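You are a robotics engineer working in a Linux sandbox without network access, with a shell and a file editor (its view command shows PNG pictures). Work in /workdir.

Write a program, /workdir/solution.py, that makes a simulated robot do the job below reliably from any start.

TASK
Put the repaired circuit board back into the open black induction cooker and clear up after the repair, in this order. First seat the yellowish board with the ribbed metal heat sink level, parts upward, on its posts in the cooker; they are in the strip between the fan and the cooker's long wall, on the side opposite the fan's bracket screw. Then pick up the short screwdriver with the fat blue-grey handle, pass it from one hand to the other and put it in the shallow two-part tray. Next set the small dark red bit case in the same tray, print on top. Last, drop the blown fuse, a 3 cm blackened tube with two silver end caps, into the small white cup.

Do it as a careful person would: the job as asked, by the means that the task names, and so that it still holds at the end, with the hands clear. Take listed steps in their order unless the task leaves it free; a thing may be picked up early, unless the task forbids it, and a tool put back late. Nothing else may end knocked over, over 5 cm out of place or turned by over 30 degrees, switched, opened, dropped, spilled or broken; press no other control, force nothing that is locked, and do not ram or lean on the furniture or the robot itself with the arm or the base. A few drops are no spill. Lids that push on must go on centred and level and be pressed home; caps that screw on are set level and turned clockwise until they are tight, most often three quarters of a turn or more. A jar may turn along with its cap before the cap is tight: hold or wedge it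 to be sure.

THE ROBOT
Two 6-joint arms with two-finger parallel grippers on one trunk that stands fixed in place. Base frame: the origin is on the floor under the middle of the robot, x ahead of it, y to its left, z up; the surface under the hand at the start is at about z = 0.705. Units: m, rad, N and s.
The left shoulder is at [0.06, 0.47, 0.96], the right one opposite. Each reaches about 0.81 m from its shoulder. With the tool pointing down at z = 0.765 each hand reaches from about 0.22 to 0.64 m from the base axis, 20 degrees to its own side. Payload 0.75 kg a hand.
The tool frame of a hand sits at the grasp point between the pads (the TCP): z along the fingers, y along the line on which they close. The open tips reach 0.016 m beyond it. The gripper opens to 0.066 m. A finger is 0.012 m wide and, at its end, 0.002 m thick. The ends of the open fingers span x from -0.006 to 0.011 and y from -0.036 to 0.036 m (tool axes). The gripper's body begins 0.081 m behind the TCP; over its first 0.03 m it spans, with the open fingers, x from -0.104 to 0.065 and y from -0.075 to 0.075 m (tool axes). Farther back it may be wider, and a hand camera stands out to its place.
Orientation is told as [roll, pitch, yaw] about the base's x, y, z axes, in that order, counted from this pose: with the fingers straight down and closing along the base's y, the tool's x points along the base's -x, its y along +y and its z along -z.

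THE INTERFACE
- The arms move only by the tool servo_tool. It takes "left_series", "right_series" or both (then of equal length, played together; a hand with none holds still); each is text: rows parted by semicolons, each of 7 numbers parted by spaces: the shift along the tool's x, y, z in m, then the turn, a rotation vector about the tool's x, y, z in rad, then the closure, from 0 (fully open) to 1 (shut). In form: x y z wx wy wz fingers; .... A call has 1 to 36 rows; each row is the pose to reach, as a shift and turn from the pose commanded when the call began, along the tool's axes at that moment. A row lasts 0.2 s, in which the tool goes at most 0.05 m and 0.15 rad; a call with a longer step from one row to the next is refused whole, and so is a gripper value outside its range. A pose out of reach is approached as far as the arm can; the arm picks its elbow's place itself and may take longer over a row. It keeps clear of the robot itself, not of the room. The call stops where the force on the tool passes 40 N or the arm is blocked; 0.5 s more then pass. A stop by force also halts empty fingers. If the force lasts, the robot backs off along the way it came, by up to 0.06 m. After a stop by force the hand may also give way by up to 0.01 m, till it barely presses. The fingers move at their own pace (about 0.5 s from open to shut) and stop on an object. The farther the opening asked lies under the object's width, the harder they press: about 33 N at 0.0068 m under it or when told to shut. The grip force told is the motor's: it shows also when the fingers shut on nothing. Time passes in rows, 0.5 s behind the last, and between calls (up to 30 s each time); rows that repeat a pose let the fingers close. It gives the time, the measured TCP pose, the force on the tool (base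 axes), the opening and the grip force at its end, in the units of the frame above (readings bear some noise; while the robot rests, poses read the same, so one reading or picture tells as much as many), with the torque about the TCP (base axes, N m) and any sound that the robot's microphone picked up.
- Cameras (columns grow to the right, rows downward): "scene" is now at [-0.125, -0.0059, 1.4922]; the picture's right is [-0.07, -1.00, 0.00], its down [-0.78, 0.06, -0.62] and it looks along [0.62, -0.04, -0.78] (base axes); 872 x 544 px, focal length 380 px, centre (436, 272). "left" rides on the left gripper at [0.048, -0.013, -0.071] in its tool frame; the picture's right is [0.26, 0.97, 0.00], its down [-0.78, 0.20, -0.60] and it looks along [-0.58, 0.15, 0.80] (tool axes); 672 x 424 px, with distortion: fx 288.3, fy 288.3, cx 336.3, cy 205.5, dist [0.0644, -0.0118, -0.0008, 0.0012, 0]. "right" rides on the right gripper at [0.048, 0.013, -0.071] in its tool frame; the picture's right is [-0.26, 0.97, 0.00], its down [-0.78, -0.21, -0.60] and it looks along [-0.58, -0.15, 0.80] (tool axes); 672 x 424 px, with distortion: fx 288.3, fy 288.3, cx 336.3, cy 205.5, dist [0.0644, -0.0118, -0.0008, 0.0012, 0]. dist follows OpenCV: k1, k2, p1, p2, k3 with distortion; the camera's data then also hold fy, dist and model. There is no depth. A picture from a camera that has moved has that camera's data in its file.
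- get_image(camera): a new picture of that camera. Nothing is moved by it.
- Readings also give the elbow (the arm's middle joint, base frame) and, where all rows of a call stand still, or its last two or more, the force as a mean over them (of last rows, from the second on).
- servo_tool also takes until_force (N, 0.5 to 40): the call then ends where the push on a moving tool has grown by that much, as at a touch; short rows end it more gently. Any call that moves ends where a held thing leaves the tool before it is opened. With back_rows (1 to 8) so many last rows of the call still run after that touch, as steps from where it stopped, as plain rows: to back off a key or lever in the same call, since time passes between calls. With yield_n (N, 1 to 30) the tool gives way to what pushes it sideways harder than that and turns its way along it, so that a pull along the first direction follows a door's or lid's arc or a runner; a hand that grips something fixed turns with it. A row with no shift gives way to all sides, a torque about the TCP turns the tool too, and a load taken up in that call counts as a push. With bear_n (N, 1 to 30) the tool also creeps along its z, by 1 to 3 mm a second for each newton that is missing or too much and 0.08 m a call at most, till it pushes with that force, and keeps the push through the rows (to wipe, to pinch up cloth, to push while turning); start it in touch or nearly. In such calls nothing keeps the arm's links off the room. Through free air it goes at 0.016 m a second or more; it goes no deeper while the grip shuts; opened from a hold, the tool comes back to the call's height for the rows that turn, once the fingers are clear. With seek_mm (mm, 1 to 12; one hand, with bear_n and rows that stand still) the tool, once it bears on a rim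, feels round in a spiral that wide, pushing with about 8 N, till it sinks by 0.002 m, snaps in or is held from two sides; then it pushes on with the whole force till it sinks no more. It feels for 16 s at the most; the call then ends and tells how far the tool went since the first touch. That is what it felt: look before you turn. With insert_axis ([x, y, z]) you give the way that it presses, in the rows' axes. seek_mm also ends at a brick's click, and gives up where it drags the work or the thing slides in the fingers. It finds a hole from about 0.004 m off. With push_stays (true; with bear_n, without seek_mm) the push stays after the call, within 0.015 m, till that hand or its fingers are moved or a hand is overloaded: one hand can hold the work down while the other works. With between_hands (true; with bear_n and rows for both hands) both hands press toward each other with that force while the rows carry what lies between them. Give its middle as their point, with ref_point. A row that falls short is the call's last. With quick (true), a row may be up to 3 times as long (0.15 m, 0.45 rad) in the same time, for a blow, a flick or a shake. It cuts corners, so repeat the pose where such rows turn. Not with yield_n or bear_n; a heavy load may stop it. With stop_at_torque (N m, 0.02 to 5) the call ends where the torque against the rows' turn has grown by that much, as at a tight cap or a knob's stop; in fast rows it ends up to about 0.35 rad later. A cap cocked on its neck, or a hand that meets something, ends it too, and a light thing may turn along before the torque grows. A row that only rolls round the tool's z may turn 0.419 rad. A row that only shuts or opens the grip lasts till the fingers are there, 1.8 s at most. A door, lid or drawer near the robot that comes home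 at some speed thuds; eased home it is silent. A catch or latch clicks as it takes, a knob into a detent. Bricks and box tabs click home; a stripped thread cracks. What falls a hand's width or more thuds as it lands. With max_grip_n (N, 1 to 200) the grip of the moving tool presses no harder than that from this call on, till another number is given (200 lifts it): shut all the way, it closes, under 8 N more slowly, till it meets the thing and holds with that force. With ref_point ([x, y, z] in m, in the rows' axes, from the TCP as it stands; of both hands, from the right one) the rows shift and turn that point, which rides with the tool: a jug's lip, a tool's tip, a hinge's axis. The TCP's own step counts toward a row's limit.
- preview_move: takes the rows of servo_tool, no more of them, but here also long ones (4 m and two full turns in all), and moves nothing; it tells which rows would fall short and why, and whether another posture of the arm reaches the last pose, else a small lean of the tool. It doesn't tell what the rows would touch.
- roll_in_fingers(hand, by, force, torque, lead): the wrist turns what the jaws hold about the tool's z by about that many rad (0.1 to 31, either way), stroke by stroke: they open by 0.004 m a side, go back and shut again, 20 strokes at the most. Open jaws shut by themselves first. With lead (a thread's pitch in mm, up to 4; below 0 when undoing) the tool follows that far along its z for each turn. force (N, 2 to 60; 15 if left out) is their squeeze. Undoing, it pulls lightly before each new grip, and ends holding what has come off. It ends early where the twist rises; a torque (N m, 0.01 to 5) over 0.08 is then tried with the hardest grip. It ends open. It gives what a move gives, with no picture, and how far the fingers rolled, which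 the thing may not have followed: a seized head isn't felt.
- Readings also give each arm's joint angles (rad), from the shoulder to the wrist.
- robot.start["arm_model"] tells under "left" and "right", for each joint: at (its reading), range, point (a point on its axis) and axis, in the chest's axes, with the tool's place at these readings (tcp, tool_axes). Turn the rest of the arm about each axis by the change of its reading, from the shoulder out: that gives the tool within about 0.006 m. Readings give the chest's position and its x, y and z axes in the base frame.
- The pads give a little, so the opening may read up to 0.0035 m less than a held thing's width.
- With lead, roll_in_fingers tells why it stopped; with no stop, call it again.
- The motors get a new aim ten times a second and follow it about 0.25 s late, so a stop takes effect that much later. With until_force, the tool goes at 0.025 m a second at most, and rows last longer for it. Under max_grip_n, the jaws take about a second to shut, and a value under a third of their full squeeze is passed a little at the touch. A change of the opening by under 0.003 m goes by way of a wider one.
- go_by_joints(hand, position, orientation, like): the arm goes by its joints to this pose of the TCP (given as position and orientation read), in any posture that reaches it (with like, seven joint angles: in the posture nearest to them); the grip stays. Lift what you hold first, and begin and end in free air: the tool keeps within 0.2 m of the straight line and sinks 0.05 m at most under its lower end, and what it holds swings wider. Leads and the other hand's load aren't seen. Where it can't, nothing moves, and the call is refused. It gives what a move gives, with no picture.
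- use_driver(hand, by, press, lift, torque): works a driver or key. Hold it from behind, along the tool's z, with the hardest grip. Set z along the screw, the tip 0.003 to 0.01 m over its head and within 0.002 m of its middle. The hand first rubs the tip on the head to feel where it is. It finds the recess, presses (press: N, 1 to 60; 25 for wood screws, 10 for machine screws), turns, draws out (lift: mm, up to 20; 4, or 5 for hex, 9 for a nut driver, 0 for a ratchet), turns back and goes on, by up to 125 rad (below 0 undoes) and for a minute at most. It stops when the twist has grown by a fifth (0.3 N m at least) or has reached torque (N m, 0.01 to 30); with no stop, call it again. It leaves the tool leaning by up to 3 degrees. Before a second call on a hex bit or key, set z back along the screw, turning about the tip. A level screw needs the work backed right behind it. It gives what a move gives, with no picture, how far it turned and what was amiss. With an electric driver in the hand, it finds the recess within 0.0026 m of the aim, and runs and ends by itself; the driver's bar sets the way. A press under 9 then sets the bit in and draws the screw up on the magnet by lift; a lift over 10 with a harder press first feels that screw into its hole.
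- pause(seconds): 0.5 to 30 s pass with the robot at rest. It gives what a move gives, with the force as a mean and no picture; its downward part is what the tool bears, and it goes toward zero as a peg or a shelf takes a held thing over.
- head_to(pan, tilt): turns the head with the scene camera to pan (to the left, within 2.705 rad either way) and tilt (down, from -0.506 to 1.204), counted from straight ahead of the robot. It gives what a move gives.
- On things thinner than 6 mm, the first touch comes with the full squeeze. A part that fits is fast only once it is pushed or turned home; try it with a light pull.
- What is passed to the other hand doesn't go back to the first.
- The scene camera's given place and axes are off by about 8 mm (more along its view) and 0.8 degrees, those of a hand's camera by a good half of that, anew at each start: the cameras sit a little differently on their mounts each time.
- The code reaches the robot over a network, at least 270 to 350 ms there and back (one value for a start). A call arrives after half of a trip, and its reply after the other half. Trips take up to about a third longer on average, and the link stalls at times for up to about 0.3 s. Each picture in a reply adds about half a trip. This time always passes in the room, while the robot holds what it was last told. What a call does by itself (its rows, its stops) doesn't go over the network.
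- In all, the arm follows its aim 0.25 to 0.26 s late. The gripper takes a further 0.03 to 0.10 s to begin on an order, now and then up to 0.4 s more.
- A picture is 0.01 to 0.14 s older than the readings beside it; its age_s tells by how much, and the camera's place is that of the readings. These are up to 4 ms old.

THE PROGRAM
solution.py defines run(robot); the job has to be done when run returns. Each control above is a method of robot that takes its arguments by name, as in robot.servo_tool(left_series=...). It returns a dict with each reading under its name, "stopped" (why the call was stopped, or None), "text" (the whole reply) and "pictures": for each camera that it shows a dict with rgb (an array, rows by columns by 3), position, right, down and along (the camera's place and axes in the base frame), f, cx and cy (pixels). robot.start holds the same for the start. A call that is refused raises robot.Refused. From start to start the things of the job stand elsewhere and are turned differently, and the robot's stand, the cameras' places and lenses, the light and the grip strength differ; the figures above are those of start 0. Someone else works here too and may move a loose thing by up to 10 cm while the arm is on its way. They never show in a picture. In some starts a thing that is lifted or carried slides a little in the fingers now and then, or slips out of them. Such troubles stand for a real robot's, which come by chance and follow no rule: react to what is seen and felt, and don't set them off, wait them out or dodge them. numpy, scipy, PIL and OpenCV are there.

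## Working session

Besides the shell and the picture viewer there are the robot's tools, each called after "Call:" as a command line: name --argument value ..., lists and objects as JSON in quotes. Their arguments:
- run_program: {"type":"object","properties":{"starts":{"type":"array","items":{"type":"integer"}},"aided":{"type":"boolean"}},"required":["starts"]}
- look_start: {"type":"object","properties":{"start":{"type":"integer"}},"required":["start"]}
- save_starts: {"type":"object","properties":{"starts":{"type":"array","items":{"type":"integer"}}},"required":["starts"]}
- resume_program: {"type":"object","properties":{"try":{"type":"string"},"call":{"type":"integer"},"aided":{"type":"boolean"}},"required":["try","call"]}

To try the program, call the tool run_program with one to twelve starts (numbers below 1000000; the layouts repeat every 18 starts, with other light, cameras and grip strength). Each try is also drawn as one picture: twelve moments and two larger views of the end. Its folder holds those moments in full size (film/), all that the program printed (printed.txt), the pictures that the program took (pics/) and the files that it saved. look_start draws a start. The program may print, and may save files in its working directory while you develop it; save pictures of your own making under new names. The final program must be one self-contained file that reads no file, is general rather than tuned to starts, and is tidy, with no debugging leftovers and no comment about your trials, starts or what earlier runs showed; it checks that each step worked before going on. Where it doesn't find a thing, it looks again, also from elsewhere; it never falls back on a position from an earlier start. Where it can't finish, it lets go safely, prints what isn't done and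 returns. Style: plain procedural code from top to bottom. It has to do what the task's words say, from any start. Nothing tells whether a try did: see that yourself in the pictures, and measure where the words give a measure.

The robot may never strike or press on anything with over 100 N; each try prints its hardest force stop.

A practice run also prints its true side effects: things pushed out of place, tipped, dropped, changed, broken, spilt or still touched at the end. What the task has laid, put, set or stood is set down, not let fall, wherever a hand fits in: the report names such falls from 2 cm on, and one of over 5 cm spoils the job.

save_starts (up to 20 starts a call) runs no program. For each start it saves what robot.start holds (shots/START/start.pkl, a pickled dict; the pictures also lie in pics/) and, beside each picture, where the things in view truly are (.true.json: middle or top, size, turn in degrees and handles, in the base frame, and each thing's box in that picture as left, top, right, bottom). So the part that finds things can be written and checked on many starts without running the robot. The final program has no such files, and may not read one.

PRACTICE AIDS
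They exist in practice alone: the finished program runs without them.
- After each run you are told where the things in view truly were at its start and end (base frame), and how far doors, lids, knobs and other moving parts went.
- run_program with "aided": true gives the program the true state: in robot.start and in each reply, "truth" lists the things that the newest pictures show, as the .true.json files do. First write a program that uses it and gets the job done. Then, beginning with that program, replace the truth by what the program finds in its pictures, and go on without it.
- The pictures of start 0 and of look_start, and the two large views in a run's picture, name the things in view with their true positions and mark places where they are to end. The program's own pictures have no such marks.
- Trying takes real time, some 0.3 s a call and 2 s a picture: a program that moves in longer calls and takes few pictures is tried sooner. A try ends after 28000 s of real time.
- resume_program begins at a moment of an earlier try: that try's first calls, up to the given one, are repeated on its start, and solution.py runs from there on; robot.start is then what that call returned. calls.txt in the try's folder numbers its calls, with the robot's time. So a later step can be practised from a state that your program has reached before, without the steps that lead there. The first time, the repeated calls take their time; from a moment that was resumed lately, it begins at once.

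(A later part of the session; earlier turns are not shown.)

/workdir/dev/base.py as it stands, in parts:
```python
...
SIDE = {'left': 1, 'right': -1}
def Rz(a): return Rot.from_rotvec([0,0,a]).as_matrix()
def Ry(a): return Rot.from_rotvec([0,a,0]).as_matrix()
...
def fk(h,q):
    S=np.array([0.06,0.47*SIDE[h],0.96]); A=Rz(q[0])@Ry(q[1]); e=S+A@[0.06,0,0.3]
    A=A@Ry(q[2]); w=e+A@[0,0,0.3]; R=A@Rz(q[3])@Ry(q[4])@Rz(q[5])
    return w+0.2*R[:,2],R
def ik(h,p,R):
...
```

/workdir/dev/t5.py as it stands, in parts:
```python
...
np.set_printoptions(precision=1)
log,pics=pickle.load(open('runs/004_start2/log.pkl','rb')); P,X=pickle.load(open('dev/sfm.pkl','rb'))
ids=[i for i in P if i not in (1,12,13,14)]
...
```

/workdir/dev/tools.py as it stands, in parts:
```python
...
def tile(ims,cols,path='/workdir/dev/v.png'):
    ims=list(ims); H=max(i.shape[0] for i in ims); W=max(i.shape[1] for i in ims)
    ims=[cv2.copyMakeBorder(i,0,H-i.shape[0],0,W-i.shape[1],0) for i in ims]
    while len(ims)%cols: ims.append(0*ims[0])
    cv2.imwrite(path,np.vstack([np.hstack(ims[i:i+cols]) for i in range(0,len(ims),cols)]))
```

View /workdir/dev/v.png

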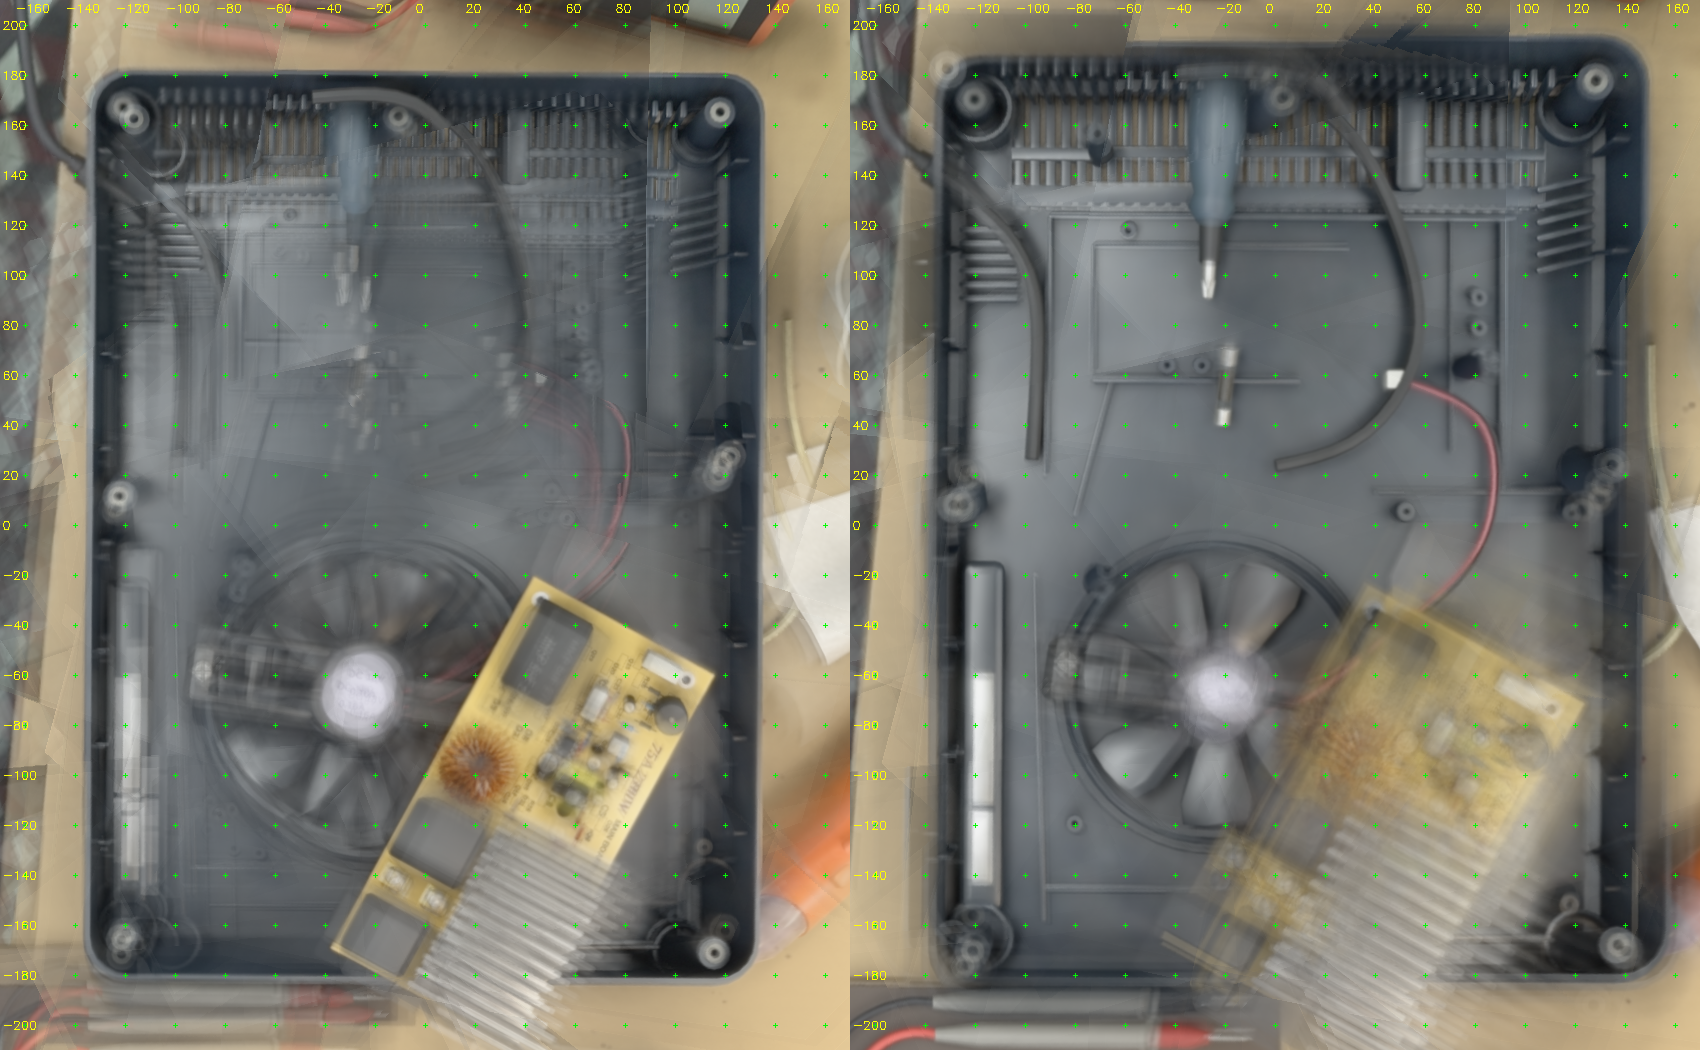

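```bash
cd /workdir; cat > dev/t7.py <<'E'
exec(open('dev/tools.py').read())
from scipy.optimize import least_squares
np.set_printoptions(formatter={'float':lambda v:'%6.1f'%v})
I=pickle.load(open('dev/I1.pkl','rb')); A=Rz(np.radians(2)); O=np.array([0.398,0.084,0.739])+A@[0.0046,-0.0003,0]
def mount(s): return np.array([0.0476,-0.0127*s,-0.071]),Rot.from_matrix([[0.2557*s,-0.7762,-0.5763],[0.9667,0.205*s,0.1528*s],[0,-0.596,0.803]]).as_matrix()
import sys
for run in ['runs/005_start14','runs/005_start1']:
  for h in ['right','left']:
    print(run,h)
    for a in I:
        if a['run']!=run or a['h']!=h or a['cnt']<50: continue
        m=mount(SIDE[h]); Rr=a['P0'][1]@m[1].T; pr=a['P0'][0]+a['off']-Rr@m[0]
        Rt=A@a['P'][1]@m[1].T; pt=O+a['off']+A@a['P'][0]-Rt@m[0]
        q=ik(h,pr,Rr); qt=ik(h,pt,Rt)
        print('%2d'%a['i'],np.degrees(q[3:]),'world',1000*(pt-pr),1000*Rot.from_matrix(Rt@Rr.T).as_rotvec(),'tool',1000*Rot.from_matrix(Rr.T@Rt).as_rotvec(),'dq',1000*(qt-q))
E
python3 dev/t7.py
```

```text
runs/005_start14 right
 2 [   2.9   89.9   15.1] world [   0.5    6.5    2.3] [  -0.7  -27.2  -21.1] tool [  13.4  -20.2   24.4] dq [  14.4    7.4  -22.4  -15.8   -1.3   39.1]
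 3 [  -0.4   87.5   11.5] world [   0.0    6.2    3.5] [   7.4  -21.1  -21.3] tool [  11.8  -18.7   21.6] dq [  11.1   10.8  -30.6  -15.5    4.3   33.0]
 4 [  -0.2   75.9   51.6] world [   1.7    5.2    3.0] [   4.1  -27.1  -18.7] tool [   1.3  -27.2   18.9] dq [  10.1    6.0  -21.0  -23.1   -0.4   34.4]
 5 [  -0.0   67.9   92.0] world [   1.7    2.8    3.5] [  -4.0  -29.8  -16.6] tool [ -13.7  -26.6   16.9] dq [  11.0   -2.1   -8.6  -29.3   -1.4   38.8]
 6 [   0.1   68.8  124.2] world [   0.5    1.3    3.7] [  -8.6  -29.5  -17.8] tool [ -24.4  -18.6   17.8] dq [  12.0   -6.6   -1.0  -31.4   -1.4   41.1]
 7 [  -1.8   59.2   74.1] world [   1.5    2.9    4.1] [   0.9  -27.0  -15.4] tool [  -8.3  -26.7   13.7] dq [  10.0   -4.8   -4.4  -28.5   -5.2   38.0]
 8 [  -1.0   66.9   45.5] world [   0.9    3.6    4.5] [   2.9  -25.3  -17.1] tool [   1.0  -26.5   15.5] dq [  10.0   -5.4   -3.5  -22.7   -8.3   34.2]
 9 [   0.0   77.7    9.0] world [   0.4    4.7    3.8] [   0.9  -22.0  -19.0] tool [  13.5  -17.3   19.0] dq [  10.5    0.3  -13.6  -16.7   -1.4   33.0]
10 [   0.0   75.2  -20.6] world [  -0.9    5.0    3.9] [   1.6  -17.6  -17.4] tool [  15.7   -7.8   17.5] dq [  11.4   -1.9   -9.8  -12.6   -0.9   32.1]
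11 [   0.1   73.5  -49.0] world [  -2.0    5.0    4.2] [  -0.6  -13.0  -17.0] tool [  12.8    2.2   17.0] dq [  12.5   -1.6  -11.4  -10.7    5.0   32.4]
12 [  -0.0   74.4  -75.1] world [  -2.9    4.3    3.6] [  -3.3  -11.2  -17.0] tool [   7.0    9.1   17.2] dq [  13.2   -1.4   -9.9  -10.9    7.1   33.2]
13 [   0.1   77.5 -108.6] world [  -3.0    2.9    3.8] [ -10.1   -7.6  -18.2] tool [  -7.0   10.6   18.2] dq [  11.7    1.6  -16.1  -12.4   18.0   32.5]
14 [  -4.0   54.5  -57.1] world [  -3.3    4.9    4.5] [   2.8   -8.3  -12.7] tool [   9.4    3.3   11.7] dq [  14.8   -2.7  -10.6  -12.7    8.3   32.7]
15 [   6.4   60.4  -34.8] world [  -2.1    5.2    3.8] [   3.8  -10.8  -15.9] tool [  13.7   -3.7   13.5] dq [  12.8   -0.1  -12.7  -14.1    0.8   34.2]
16 [  24.2   40.8  -49.9] world [  -2.5    3.7    4.4] [   2.8   -4.6  -12.4] tool [  10.0   -2.8    8.7] dq [  11.6   -5.8   -5.1  -17.6   -3.5   35.1]
17 [  21.6   43.4   -1.0] world [  -0.6    4.0    3.9] [   5.1  -11.5  -16.8] tool [   9.5  -16.3    9.2] dq [  10.5   -3.3   -6.2  -23.0  -10.8   37.6]
18 [  30.7   37.4   36.6] world [   0.7    2.4    3.1] [   0.5  -14.3  -19.5] tool [  -0.8  -22.8    8.1] dq [   9.3   -5.2   -1.6  -32.2  -16.7   43.6]
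19 [  94.1   30.2  -26.6] world [  -1.2    0.7    1.1] [  -9.6   -1.5  -15.3] tool [   9.7  -13.8    6.8] dq [   9.5   -8.0    3.7   -5.9  -24.1   19.2]
20 [  13.9   48.8   45.3] world [   1.1    3.3    3.8] [   1.1  -21.3  -17.8] tool [  -1.2  -25.6   10.7] dq [  11.4   -5.3   -4.8  -29.0  -10.9   42.5]
21 [  -0.2   53.9    4.0] world [  -0.3    5.8    3.9] [   4.7  -20.0  -14.0] tool [  11.1  -17.2   14.2] dq [  15.4   -4.7   -7.7  -15.4   -3.5   38.5]
runs/005_start14 left
25 [  -1.5   87.8   -7.3] world [   4.2    3.4   -4.3] [  41.7   -3.2   -9.1] tool [ -35.1   24.4    2.2] dq [  -2.3   23.2  -13.4   31.2   18.9   -0.8]
26 [   0.6   73.4    9.1] world [   3.8    2.1   -4.6] [  41.0   -2.8  -11.4] tool [ -20.9   35.3   11.9] dq [  -2.1   27.0  -26.5   27.3   31.1    2.3]
27 [   0.0   66.9   33.6] world [   2.5    3.1   -5.1] [  41.6   -1.4  -14.8] tool [  -1.3   41.5   14.9] dq [  -2.2   25.2  -26.2   26.0   34.8    3.0]
28 [  -0.0   74.3    5.5] world [   2.4    1.4   -4.6] [  40.6   -1.9  -10.8] tool [ -23.6   33.1   10.6] dq [  -4.8   34.0  -48.4   27.4   45.2   -0.8]
29 [  -0.2   82.0   36.9] world [   0.5    1.8   -4.7] [  44.5    1.4   -6.2] tool [  -1.7   44.5    6.0] dq [  -6.9   45.8  -73.5   28.0   62.4   -3.6]
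30 [   0.3   79.9   72.6] world [  -0.2    2.7   -5.2] [  49.0    4.3   -5.0] tool [  28.6   39.8    6.9] dq [  -7.2   48.5  -78.8   29.8   69.6   -3.8]
31 [  -0.3   81.0  112.1] world [  -0.0    5.5   -5.0] [  51.1    0.1   -7.7] tool [  48.3   17.0    6.9] dq [  -5.6   26.5  -33.4   33.9   45.4   -3.2]
32 [  -0.2   72.5   80.3] world [   0.3    3.4   -4.7] [  48.9    5.5  -12.1] tool [  33.2   36.4   11.9] dq [  -6.6   26.1  -30.0   31.3   42.9   -3.4]
33 [   0.1   73.6  -26.4] world [   4.1    1.3   -4.7] [  39.5   -3.7  -10.5] tool [ -37.7   12.1   10.8] dq [  -3.1   38.1  -56.7   29.3   46.3    0.4]
34 [   0.0   67.5  -73.7] world [   6.1    3.1   -4.9] [  40.3   -8.4  -14.6] tool [ -33.8  -23.4   14.6] dq [   0.6   29.2  -35.2   34.4   31.9    2.6]
35 [  -0.2   59.3 -116.8] world [   6.9    4.9   -4.6] [  44.8   -5.7  -17.8] tool [ -10.8  -43.8   17.9] dq [   3.4   27.6  -29.1   39.5   30.9    1.7]
36 [  -0.3   48.4 -132.3] world [   5.3    5.3   -4.0] [  42.9   -0.2  -24.0] tool [   0.4  -42.9   24.0] dq [   2.5   23.9  -25.9   42.2   30.6   -1.0]
37 [  -0.2   48.5  -70.3] world [   5.6    2.5   -4.2] [  35.7    1.1  -24.2] tool [ -31.9  -15.9   24.2] dq [   1.0   27.4  -32.1   34.0   29.3    3.1]
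38 [  -0.3   47.7  -12.2] world [   3.5    0.4   -4.7] [  36.0    6.4  -24.1] tool [ -28.3   23.0   24.2] dq [  -4.8   30.2  -34.5   30.3   32.9   -0.7]
39 [  -0.2   49.2   47.2] world [   0.8    1.9   -4.4] [  40.1   11.5  -22.4] tool [  11.8   40.0   22.4] dq [  -5.5   25.4  -27.9   27.6   38.3   -0.7]
40 [ -16.7   46.0   55.6] world [  -1.1   -0.7   -6.6] [  37.0   13.5  -29.2] tool [  21.7   36.9   24.0] dq [  -8.1   29.5  -30.1   26.7   37.4   -2.1]
41 [ -33.2   36.5   22.2] world [  -1.5   -4.2   -6.0] [  27.4   12.6  -37.2] tool [   1.5   39.9   26.5] dq [  -7.6   32.2  -39.2   29.3   40.2   -5.7]
42 [ -46.1   32.9  -10.7] world [  -0.6   -5.7   -5.7] [  21.7   11.3  -40.6] tool [ -21.8   32.2   27.1] dq [  -6.0   34.6  -43.8   37.8   39.0  -12.9]
43 [ -98.4   40.7   44.2] world [  -2.9  -11.7    0.7] [  -7.5    8.9  -50.1] tool [   7.5   46.9   19.7] dq [ -12.4   27.3  -49.1   53.6   29.2  -41.4]
44 [  17.2   48.9  -59.7] world [   8.9    0.7   -3.1] [  36.3   -7.2  -13.8] tool [ -30.7   -7.6   23.7] dq [   4.7   31.3  -37.9   26.5   27.5   12.7]
45 [   3.1   55.2  -17.9] world [   4.5   -1.8   -4.9] [  37.1   10.1  -15.2] tool [ -29.2   20.7   20.8] dq [  -6.8   40.7  -60.7   26.2   49.0    0.8]
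46 [  -0.5   59.7   12.0] world [   2.5   -3.2   -5.8] [  36.7   14.3  -13.3] tool [ -15.6   34.1   17.8] dq [ -11.1   46.3  -72.3   27.6   56.2   -6.2]
runs/005_start1 right
 2 [   3.6   96.8   18.8] world [   5.2   -2.4    5.6] [ -31.8   -3.9  -23.2] tool [  21.6   17.6   28.1] dq [  -5.2   22.9  -56.2  -15.5   57.3   22.6]
 3 [  -3.2   89.3   14.2] world [   5.3   -2.2    6.4] [ -24.7   -4.3  -29.7] tool [  21.5   17.7   27.1] dq [  -4.4   41.0  -98.9  -16.1   80.1   18.7]
 4 [  -0.1   87.0   53.7] world [   4.2   -4.3    6.3] [ -26.5    3.3  -26.4] tool [  25.3    8.6   26.3] dq [  -7.1   19.3  -58.1   -7.9   64.2   19.2]
 5 [  -0.1   75.7   94.7] world [   0.4   -5.6    6.3] [ -18.3   11.2  -25.4] tool [  21.5   -0.9   25.3] dq [  -6.3   -8.3   -5.9    0.9   35.7   18.8]
 6 [  -0.1   77.6  127.4] world [  -2.1   -4.8    6.7] [  -9.4   11.2  -25.4] tool [  13.9   -4.7   25.4] dq [  -3.1  -17.9   11.2    4.9   20.6   21.2]
 7 [  -2.1   67.3   76.8] world [   1.4   -5.9    6.0] [ -20.0   11.6  -24.0] tool [  23.9    3.2   23.0] dq [  -6.9   -6.2  -10.4   -1.4   40.3   16.1]
 8 [  -1.3   79.0   48.5] world [   2.5   -5.4    5.9] [ -24.1    9.3  -26.8] tool [  25.2   10.2   25.4] dq [  -5.8   15.0  -50.7   -8.3   61.2   20.0]
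 9 [  -1.4   78.6   12.8] world [   3.7   -3.4    6.3] [ -27.4    1.9  -26.9] tool [  21.9   19.2   25.0] dq [  -2.7   31.1  -83.4  -16.6   76.0   23.3]
10 [  -0.3   82.1  -16.8] world [   4.1   -1.1    6.4] [ -27.2   -4.5  -26.9] tool [  15.6   24.3   25.4] dq [   0.7   50.8 -121.8  -21.8   90.1   27.0]
11 [   0.1   85.3  -45.3] world [   3.4    0.7    6.1] [ -24.0  -11.4  -25.5] tool [   8.1   25.0   25.9] dq [   4.1   40.1  -99.0  -23.2   71.1   30.4]
12 [  -0.0   84.4  -72.2] world [   1.6    2.1    6.1] [ -16.9  -14.2  -24.6] tool [   1.4   22.0   24.7] dq [   7.2   23.8  -66.5  -21.2   48.5   33.0]
13 [  -0.7   85.1 -105.1] world [  -0.8    2.3    6.6] [  -8.1  -10.4  -27.2] tool [  -5.0   14.6   25.9] dq [   8.5   17.6  -56.3  -16.2   40.1   34.7]
14 [  -3.9   61.6  -54.6] world [   1.8    1.5    7.1] [ -16.3  -10.9  -26.1] tool [   4.4   24.0   21.7] dq [   7.1    7.9  -39.2  -24.9   42.4   37.8]
15 [   5.5   68.0  -30.8] world [   4.0   -0.1    6.1] [ -23.7   -7.1  -25.3] tool [  12.2   24.0   22.9] dq [   1.5   17.0  -55.6  -25.5   53.2   36.3]
16 [  19.8   46.4  -42.0] world [   3.3   -0.8    5.7] [ -22.6    2.2  -21.4] tool [   8.2   22.6   19.8] dq [   0.4    2.9  -33.2  -37.4   40.4   52.6]
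17 [  17.2   50.5    6.5] world [   4.1   -3.5    4.2] [ -27.0    9.1  -18.6] tool [  19.6   18.9   20.5] dq [  -5.2    5.9  -34.2  -25.4   49.9   37.9]
18 [  25.0   42.1   45.5] world [   1.7   -5.9    1.9] [ -23.6   21.8   -8.7] tool [  23.7   12.9   19.4] dq [  -9.0   -4.1   -8.3  -10.8   40.8   23.3]
19 [  84.4   27.2  -13.4] world [  -0.2   -3.9    1.0] [ -13.0   25.4    7.0] tool [  13.4   19.6   17.3] dq [  -9.3   -5.9   -1.5  -53.7   25.1   63.1]
20 [  11.7   53.4   51.1] world [   2.0   -5.6    4.2] [ -23.9   16.3  -17.2] tool [  24.0   10.3   21.3] dq [  -8.1   -2.8  -15.2   -8.6   44.4   21.4]
21 [   0.1   58.4    7.1] world [   3.9   -2.2    6.2] [ -28.6   -0.7  -21.1] tool [  20.0   20.3   21.3] dq [  -2.2    3.9  -30.9  -19.6   49.8   28.8]
22 [ -10.6   37.6   40.3] world [   1.6   -3.8    6.8] [ -21.5    9.5  -23.3] tool [  22.0   15.5   19.2] dq [  -4.0   -8.7  -17.2   -3.6   51.0   15.0]
runs/005_start1 left
25 [  -0.3   86.2   -2.3] world [   3.2    6.1    7.3] [  41.4   45.1   25.8] tool [   2.4   61.2  -25.7] dq [  20.8   28.7  -52.1   -0.3   84.5   -5.6]
26 [   0.3   69.5   13.1] world [   3.0    8.6    5.7] [  41.4   43.1   29.6] tool [  19.6   56.6  -29.4] dq [  21.7   16.9  -44.3   -6.2   87.0   -5.7]
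27 [  -0.1   61.1   37.3] world [   2.8   10.4    5.7] [  39.8   40.7   31.4] tool [  40.8   39.7  -31.6] dq [  22.8    5.5  -29.9   -8.8   80.8   -5.0]
28 [   0.0   67.2    8.7] world [   3.0    8.6    6.2] [  41.3   44.7   29.7] tool [  15.0   59.1  -29.7] dq [  17.9   18.9  -55.7   -5.9   97.4   -9.8]
29 [  -0.3   71.9   40.3] world [   1.6    8.8    6.0] [  33.4   46.8   27.4] tool [  44.1   36.6  -27.6] dq [  17.2   18.8  -55.7  -10.0   93.5   -8.2]
30 [  -0.1   75.4   76.0] world [   0.8    9.5    6.2] [  26.6   51.3   28.3] tool [  57.6   -2.8  -28.4] dq [  19.1   17.6  -54.0  -16.5   91.9   -6.2]
31 [   0.0   72.1  115.7] world [   1.1   11.2    5.8] [  23.8   55.9   29.6] tool [  40.6  -45.4  -29.2] dq [  24.8    9.8  -37.0  -22.9   83.8    1.4]
32 [  -0.0   67.0   84.6] world [   0.4    9.1    5.8] [  23.8   53.7   30.4] tool [  57.4  -12.4  -30.4] dq [  22.2   10.5  -38.0  -18.3   83.7   -2.0]
33 [  -0.0   66.1  -22.7] world [   3.8    8.3    6.1] [  43.9   49.5   29.3] tool [ -21.1   62.7  -29.4] dq [  18.4   26.5  -70.5   -4.8  110.0   -9.4]
34 [  -0.1   62.4  -69.9] world [   5.3    9.5    5.6] [  47.0   55.9   31.4] tool [ -65.1   33.0  -31.5] dq [  25.8   26.6  -65.6   -8.4  111.6   -2.5]
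35 [  -0.1   55.2 -112.3] world [   5.1   10.2    5.9] [  40.0   65.5   33.7] tool [ -75.3  -14.5  -34.0] dq [  34.0   22.9  -59.4  -16.1  112.0    8.1]
36 [  -0.2   45.1 -126.9] world [   4.4    9.6    6.7] [  31.7   67.8   35.1] tool [ -67.6  -32.0  -35.3] dq [  34.1   16.0  -57.2  -17.4  114.8   10.0]
37 [  -0.3   44.7  -64.8] world [   4.3    7.9    6.6] [  38.2   62.0   37.7] tool [ -63.0   36.2  -38.0] dq [  26.2   17.8  -60.5   -6.6  115.4   -7.6]
38 [  -0.4   44.4   -6.4] world [   2.9    6.3    5.7] [  33.0   51.5   35.3] tool [  -4.4   60.8  -35.6] dq [  19.4   13.6  -49.5   -2.9   96.9  -14.5]
39 [  -0.5   45.6   52.9] world [   1.6    7.8    6.2] [  26.9   51.4   35.3] tool [  51.3   26.7  -35.7] dq [  23.3    5.9  -37.6  -12.1   89.0   -4.7]
40 [ -18.9   44.7   62.8] world [   0.7    6.4    4.9] [  14.5   61.6   18.3] tool [  53.5   14.4  -35.8] dq [  26.6    7.5  -33.4  -12.2   85.8   -8.3]
41 [ -37.3   36.2   31.5] world [   1.6    3.8    5.6] [  11.6   65.9    6.7] tool [  30.8   46.4  -37.7] dq [  26.2    8.4  -40.3   14.8   93.4  -38.2]
42 [ -50.2   34.5   -0.9] world [   3.3    2.5    7.0] [   2.8   71.4   -3.2] tool [  -2.8   60.5  -38.0] dq [  31.4   12.0  -49.5   37.6  103.1  -59.3]
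43 [ -95.8   45.3   48.4] world [   9.2   -0.8   15.0] [ -41.9   47.7   -6.9] tool [  41.9   31.4  -36.5] dq [  34.2    0.8  -45.9   61.4   68.7  -93.4]
44 [  17.0   43.8  -55.6] world [   6.1   10.8    3.1] [  40.5   45.7   49.6] tool [ -55.2   43.6  -35.1] dq [  26.0   19.9  -53.3  -21.6   96.0   11.3]
45 [   2.1   50.1  -12.7] world [   2.2    4.6    3.9] [  21.4   59.2   34.7] tool [ -10.3   62.4  -34.1] dq [  11.7   27.9  -73.3   -8.7  108.2  -16.2]
46 [  -1.4   55.7   16.6] world [   0.7    3.1    3.6] [  12.7   56.8   31.2] tool [  20.4   52.8  -34.0] dq [   8.2   29.7  -75.5   -6.8  102.4  -23.4]
```

```bash
cd /workdir; cat > dev/t8.py <<'E'
exec(open('dev/tools.py').read())
from scipy.optimize import least_squares
np.set_printoptions(formatter={'float':lambda v:'%5.1f'%v})
I=pickle.load(open('dev/I1.pkl','rb')); A=Rz(np.radians(2)); O=np.array([0.398,0.084,0.739])+A@[0.0046,-0.0003,0]
def mount(s): return np.array([0.0476,-0.0127*s,-0.071]),Rot.from_matrix([[0.2557*s,-0.7762,-0.5763],[0.9667,0.205*s,0.1528*s],[0,-0.596,0.803]]).as_matrix()
def torque(h,q):
    A=Rz(q[0])@Ry(q[1]); e=A@[0.06,0,0.3]; ax=Rz(q[0])[:,1]; B=A@Ry(q[2]); w=e+B@[0,0,0.3]; C=B@Rz(q[3]); R=C@Ry(q[4])@Rz(q[5])
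    ms=[(0.8,e*0.7),(0.7,(e+w)/2),(0.7,w+R@[-0.02,0,0.1])]; g=np.array([0,0,-9.8])
    t=lambda o,a,k: sum(np.cross(p-o,m*g)@a for m,p in ms[k:])
    return np.array([0,t(0,ax,0),t(e,ax,1),t(w,B[:,2],2),t(w,C[:,1],2),t(w,R[:,2],2)])
names=dict(dq=[.04]*6,ct=[.01]*3,cr=[.04]*3,bt=[.02]*3,br=[.04]*3,sag=[.01]*3+[.05]*3,gain=[.02]*6,sc=[.005])
def unpack(x,use):
    d={k:np.zeros(len(v)) for k,v in names.items()}; i=0
    for k in use: d[k]=x[i:i+len(names[k])]*names[k]; i+=len(names[k])
    return d
for run in ['runs/005_start14','runs/005_start1','runs/005_start13','runs/004_start2']:
  for h in ['right','left']:
    Ds=[]; m=mount(SIDE[h])
    for a in I:
        if a['run']!=run or a['h']!=h or a['cnt']<60: continue
        Rr=a['P0'][1]@m[1].T; pr=a['P0'][0]+a['off']-Rr@m[0]; q=ik(h,pr,Rr); Ds.append((q,torque(h,q),O+a['off']+A@a['P'][0],A@a['P'][1],O+a['off']))
    def res(x,use):
        d=unpack(x,use); out=[]; Bm=Rot.from_rotvec(d['br']).as_matrix(); Cm=Rot.from_rotvec(d['cr']).as_matrix()
        for q,t,pc,Rc,o in Ds:
            p,R=fk(h,q+d['dq']+d['sag']*(t-[0,7.5,3,0,0,0])+d['gain']*(q-[0,.7,1.2,0,1,0])); p=o+Bm@(p-o)+d['bt']; R=Bm@R@Cm
            e=np.r_[(pc+d['sc']*(pc-o)-p-R@(m[0]+d['ct']))/0.0004,Rot.from_matrix(Rc@(R@m[1]).T).as_rotvec()/0.0015]; out.append(e)
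        return np.r_[np.ravel(out),x]
    print(run,h,len(Ds))
    for use in [['ct','cr','bt','br'],['dq','ct','cr','bt'],['dq','ct','cr','bt','br','sc'],['dq','ct','cr','bt','br','sag','sc'],['dq','ct','cr','bt','br','gain','sc']]:
        s=least_squares(res,np.zeros(sum(len(names[k]) for k in use)),args=(use,)); e=s.fun[:6*len(Ds)].reshape(-1,6); d=unpack(s.x,use)
        print('  %.2f %.2f'%(e[:,:3].std()*0.4,e[:,3:].std()*1.5),*[k+str(1000*d[k]) for k in use])
E
python3 dev/t8.py
```

```text
runs/005_start14 right 20
  0.58 2.15 ct[ -2.3   0.8  -2.9] cr[ -5.3  -8.2  19.5] bt[  0.9   2.6   0.9] br[ -5.9 -18.4   1.8]
  0.28 0.89 dq[ -2.4   1.1   1.3 -20.4  -9.6  10.8] ct[ -2.4   1.0  -2.7] cr[ -5.9  -7.9  10.8] bt[ -5.7   4.9   1.9]
  0.21 0.80 dq[  3.2   0.5   0.4 -15.8  -9.1  11.0] ct[ -2.2   1.0  -2.4] cr[ -6.1  -7.8  11.0] bt[ -2.0   1.8   1.6] br[ -3.5  -3.2  -3.7] sc[  1.7]
  0.21 0.78 dq[  3.1  -0.3   0.9 -15.6  -8.9  10.9] ct[ -2.2   1.0  -2.5] cr[ -6.2  -7.7  10.9] bt[ -1.9   1.8   1.4] br[ -3.7  -3.4  -3.6] sag[ -0.0   0.2  -0.8  -0.7  -0.7   3.4] sc[  2.1]
  0.21 0.73 dq[  3.6  -1.1   2.5 -16.3  -9.6  11.0] ct[ -2.3   0.9  -2.7] cr[ -6.1  -7.8  11.0] bt[ -1.9   2.3   0.9] br[ -3.4  -2.7  -3.8] gain[ -0.5  -1.1  -2.0   0.5  -0.4   0.4] sc[  0.6]
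runs/005_start14 left 21
  1.77 9.00 ct[ -0.2  -1.6  11.7] cr[  7.5   4.0 -11.4] bt[  2.6   6.0   5.5] br[ 37.6  -3.1 -28.5]
  0.29 0.71 dq[-13.5   1.9   1.0  33.9  29.8  -5.8] ct[ -1.9  -2.2   7.1] cr[  5.9  -2.3  -5.8] bt[  8.1  -0.8   3.4]
  0.23 0.63 dq[ -5.4  -5.1   2.0  32.3  29.8  -5.9] ct[ -1.8  -2.2   7.3] cr[  6.0  -2.1  -5.9] bt[  4.4  -2.4   0.9] br[  5.5   2.8  -9.0] sc[  3.1]
  0.23 0.59 dq[ -5.5  -4.7   2.4  32.4  29.8  -6.0] ct[ -1.8  -2.2   7.4] cr[  6.0  -2.5  -6.0] bt[  4.5  -2.5   1.2] br[  5.0   2.6  -9.0] sag[ -0.0   0.0   0.4   2.7   1.1  -3.1] sc[  2.9]
  0.22 0.60 dq[ -5.3  -5.1   2.6  32.4  29.9  -6.1] ct[ -1.8  -2.2   7.4] cr[  5.9  -2.2  -6.1] bt[  4.6  -2.6   1.1] br[  4.9   2.6  -9.0] gain[  0.3   0.2  -0.1  -0.7   1.1  -0.0] sc[  3.1]
runs/005_start1 right 21
  0.56 2.58 ct[ -2.0  -3.4  -2.7] cr[  9.4  10.9  26.0] bt[  0.3  -3.0   1.6] br[-13.4  -1.7   2.1]
  0.18 0.47 dq[ -2.5   0.5   0.5  -9.5  11.2  12.1] ct[ -2.3  -3.5  -3.8] cr[  9.9   9.3  12.1] bt[ -1.0   2.1   2.9]
  0.16 0.44 dq[ -0.3  -1.1   1.4 -10.9  10.9  12.1] ct[ -2.2  -3.5  -3.6] cr[  9.9   9.2  12.1] bt[ -0.2   1.2   2.8] br[ -0.1   1.8  -2.5] sc[  2.0]
  0.15 0.44 dq[ -0.2  -1.4   1.7 -11.0  10.8  12.1] ct[ -2.3  -3.5  -3.5] cr[ 10.0   9.0  12.1] bt[ -0.2   1.3   2.8] br[ -0.0   2.0  -2.5] sag[ -0.0  -0.0   0.6   1.7   0.8  -2.4] sc[  1.8]
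  0.15 0.39 dq[ -0.9  -1.9   2.0 -11.1  10.7  12.1] ct[ -2.2  -3.5  -3.5] cr[  9.9   9.2  12.1] bt[ -0.1   1.2   2.6] br[ -0.2   2.2  -2.8] gain[  0.8  -0.2  -0.4  -0.5  -0.5   0.3] sc[  2.2]
runs/005_start1 left 22
  2.31 13.70 ct[ -0.2  -2.6   2.4] cr[ -2.1   4.0 -30.0] bt[ -1.0  11.1   6.6] br[ 23.1  47.2  -1.5]
  0.32 0.88 dq[ -0.3  -0.4   2.7 -17.3  61.9 -12.1] ct[ -1.2  -1.7  -2.8] cr[ -9.7  -3.2 -12.1] bt[ 14.8   3.0   3.3]
  0.25 0.88 dq[  8.2   0.6   2.6 -18.1  61.9 -12.1] ct[ -1.1  -1.6  -2.6] cr[ -9.6  -3.1 -12.1] bt[ 12.2   0.3   4.6] br[ -0.1  -1.3  -8.8] sc[  3.5]
  0.25 0.84 dq[  8.1   0.8   3.3 -18.1  61.6 -12.2] ct[ -1.1  -1.6  -2.5] cr[ -9.6  -3.4 -12.2] bt[ 12.3   0.2   4.9] br[ -0.3  -1.4  -8.8] sag[ -0.0  -0.0   0.4   2.6  -1.1 -10.1] sc[  3.3]
  0.25 0.83 dq[  8.8   0.6   3.6 -18.1  62.0 -12.2] ct[ -1.1  -1.6  -2.4] cr[ -9.7  -3.2 -12.2] bt[ 12.6   0.1   5.0] br[ -0.7  -1.8  -8.5] gain[  1.3   0.6  -0.0  -1.2   0.5   0.0] sc[  3.9]
runs/005_start13 right 20
  0.26 1.54 ct[ -3.0   0.4  -4.7] cr[ -1.9 -11.6   4.9] bt[ -0.2   2.9   1.8] br[  4.6  -4.1 -11.6]
  0.24 0.89 dq[ -9.6   0.7  -1.1  -1.0  -6.7   3.3] ct[ -2.9   0.5  -4.2] cr[ -2.2 -11.0   3.3] bt[ -7.7   4.6   1.5]
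  0.21 0.82 dq[ -1.1  -3.9  -0.8   1.6  -6.4   3.5] ct[ -2.7   0.5  -3.9] cr[ -2.4 -11.1   3.5] bt[ -2.6   0.2  -1.0] br[ -5.0  -0.0  -7.7] sc[  2.4]
  0.22 0.77 dq[ -1.1  -3.2  -1.0   1.5  -6.3   3.5] ct[ -2.7   0.5  -4.0] cr[ -2.4 -11.1   3.5] bt[ -2.6   0.2  -0.6] br[ -4.7  -0.2  -7.6] sag[ -0.0  -0.1   0.6   1.2  -2.7   1.9] sc[  2.3]
  0.21 0.66 dq[  0.1  -2.8  -1.2   0.6  -7.1   3.9] ct[ -2.8   0.5  -4.1] cr[ -2.3 -11.0   3.9] bt[ -2.7   0.5  -0.8] br[ -4.0   0.3  -7.2] gain[ -1.0  -1.3  -0.7   0.0   1.9   0.6] sc[  1.4]
runs/005_start13 left 22
  3.19 13.23 ct[ -5.2  -1.9  -0.6] cr[  9.8   3.8 -38.7] bt[ -3.0   7.0   7.7] br[-16.8  74.1  27.9]
  0.49 2.00 dq[ 11.5  -6.3   6.5 -76.8  55.9 -11.5] ct[ -4.3   0.0  -3.2] cr[  0.8   2.2 -11.5] bt[ 16.9   6.1   3.4]
  0.27 1.12 dq[ 17.5 -13.1   6.6 -66.6  54.4 -12.2] ct[ -4.5  -0.1  -3.2] cr[  0.5   1.8 -12.2] bt[ 11.7   3.4   1.1] br[ -2.3  12.3  -2.9] sc[  3.5]
  0.27 1.07 dq[ 17.5 -14.0   6.9 -66.9  55.1 -12.2] ct[ -4.5  -0.1  -3.2] cr[  0.5   1.5 -12.2] bt[ 11.8   3.3   0.8] br[ -2.0  12.3  -3.0] sag[ -0.0   0.3  -0.8   5.2   0.3   8.9] sc[  4.0]
  0.27 1.06 dq[ 17.4 -13.3   7.0 -66.6  54.6 -12.3] ct[ -4.5  -0.1  -3.1] cr[  0.4   1.8 -12.3] bt[ 11.8   3.2   1.2] br[ -2.5  12.1  -2.9] gain[ -0.2   1.3   0.4  -0.8   0.6   0.3] sc[  3.9]
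runs/004_start2 right 8
  2.31 7.12 ct[ -1.2  -3.0  15.0] cr[ 10.0 -14.2  -3.9] bt[ -0.2 -16.8   0.1] br[-87.3   4.9  11.4]
  0.24 1.14 dq[ 14.5   2.2   3.2 -66.1  69.2   8.6] ct[ -1.1  -1.8   1.0] cr[  1.0  -9.0   8.6] bt[  9.8   6.0  -0.4]
  0.16 0.64 dq[  6.5 -14.4   4.7 -61.0  69.1   7.6] ct[ -1.1  -1.8   1.3] cr[  1.1  -9.7   7.6] bt[  4.4   5.5 -10.7] br[-15.0   6.1   7.7] sc[  1.6]
  0.16 0.61 dq[  6.6  -9.1   1.0 -61.0  67.1   7.7] ct[ -1.1  -1.8   2.5] cr[  1.1 -10.2   7.7] bt[  3.9   4.8  -7.7] br[-14.9   5.8   7.8] sag[ -0.0  -0.8  -0.1   3.1   5.4   9.6] sc[  2.3]
  0.15 0.57 dq[  6.3 -14.2   3.1 -60.9  69.2   7.7] ct[ -1.1  -1.8   1.8] cr[  1.1  -9.8   7.7] bt[  4.1   4.9 -10.7] br[-16.1   7.1   7.7] gain[  0.6  -3.0  -0.9   6.1  -2.1   0.6] sc[  1.5]
runs/004_start2 left 14
  0.30 1.00 ct[ -0.3  -3.2  -5.0] cr[ -4.6 -10.5   2.1] bt[  0.0  -0.5   5.1] br[ -2.5  -0.0  -3.9]
  0.33 0.97 dq[ -4.4  -0.5  -0.3  -1.5  -1.1   1.1] ct[ -0.2  -3.2  -5.1] cr[ -4.3 -10.2   1.1] bt[  1.7   1.9   4.6]
  0.29 0.92 dq[ -1.8  -4.8  -0.4   1.2  -0.5   0.7] ct[ -0.3  -3.3  -5.1] cr[ -4.6 -10.5   0.7] bt[ -0.5   0.9   2.4] br[  0.3   4.9  -2.3] sc[  0.3]
  0.29 0.85 dq[ -1.7  -5.5   1.0   0.8  -1.3   0.9] ct[ -0.4  -3.2  -4.7] cr[ -4.9 -11.0   0.9] bt[ -0.4   0.7   2.7] br[  0.4   4.8  -2.2] sag[ -0.0   0.1   1.2   0.9   3.7   4.9] sc[ -0.2]
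  0.28 0.90 dq[ -3.5  -6.1   1.6   0.9  -1.2   0.8] ct[ -0.4  -3.2  -5.4] cr[ -4.7 -10.6   0.8] bt[ -0.7   0.4   1.4] br[  0.8   5.1  -3.0] gain[ -3.7  -2.0  -2.5   0.3  -0.6  -0.1] sc[ -2.2]
```

```bash
cd /workdir; cat > dev/t9.py <<'E'
exec(open('dev/tools.py').read())
log,pics=pickle.load(open('runs/004_start2/log.pkl','rb'))
ims=[]
def crop(i,x0,y0,w,h,s,g=0.5):
    im=cv2.resize(pics[i][1]['rgb'][y0:y0+h,x0:x0+w,::-1],None,fx=s,fy=s,interpolation=cv2.INTER_CUBIC); im=(255*(im/255.)**g).astype(np.uint8)
    st=20 if s>2 else 50
    for x in range((x0//st+1)*st,x0+w,st):
        cv2.putText(im,str(x),(int((x-x0+.5)*s)-12,12),0,0.4,(0,255,255),1)
        for y in range((y0//st+1)*st,y0+h,st): cv2.drawMarker(im,(int((x-x0+.5)*s),int((y-y0+.5)*s)),(0,255,0),cv2.MARKER_CROSS,4); cv2.putText(im,str(y),(0,int((y-y0+.5)*s)+4),0,0.4,(0,255,255),1)
    return im
for i in range(1,6): print(pics[i][2]['right_opening'],pics[i+32][2]['left_opening'])
tile([crop(i,0,0,672,424,1.4) for i in (1,3,33,35)]+[crop(i,200,100,290,130,3.25) for i in (1,3,4,5)],2)
E
python3 dev/t9.py
```

```text
0.0661 0.066
0.0499 0.05
0.033 0.0333
0.0161 0.0162
0.0001 0.0
```

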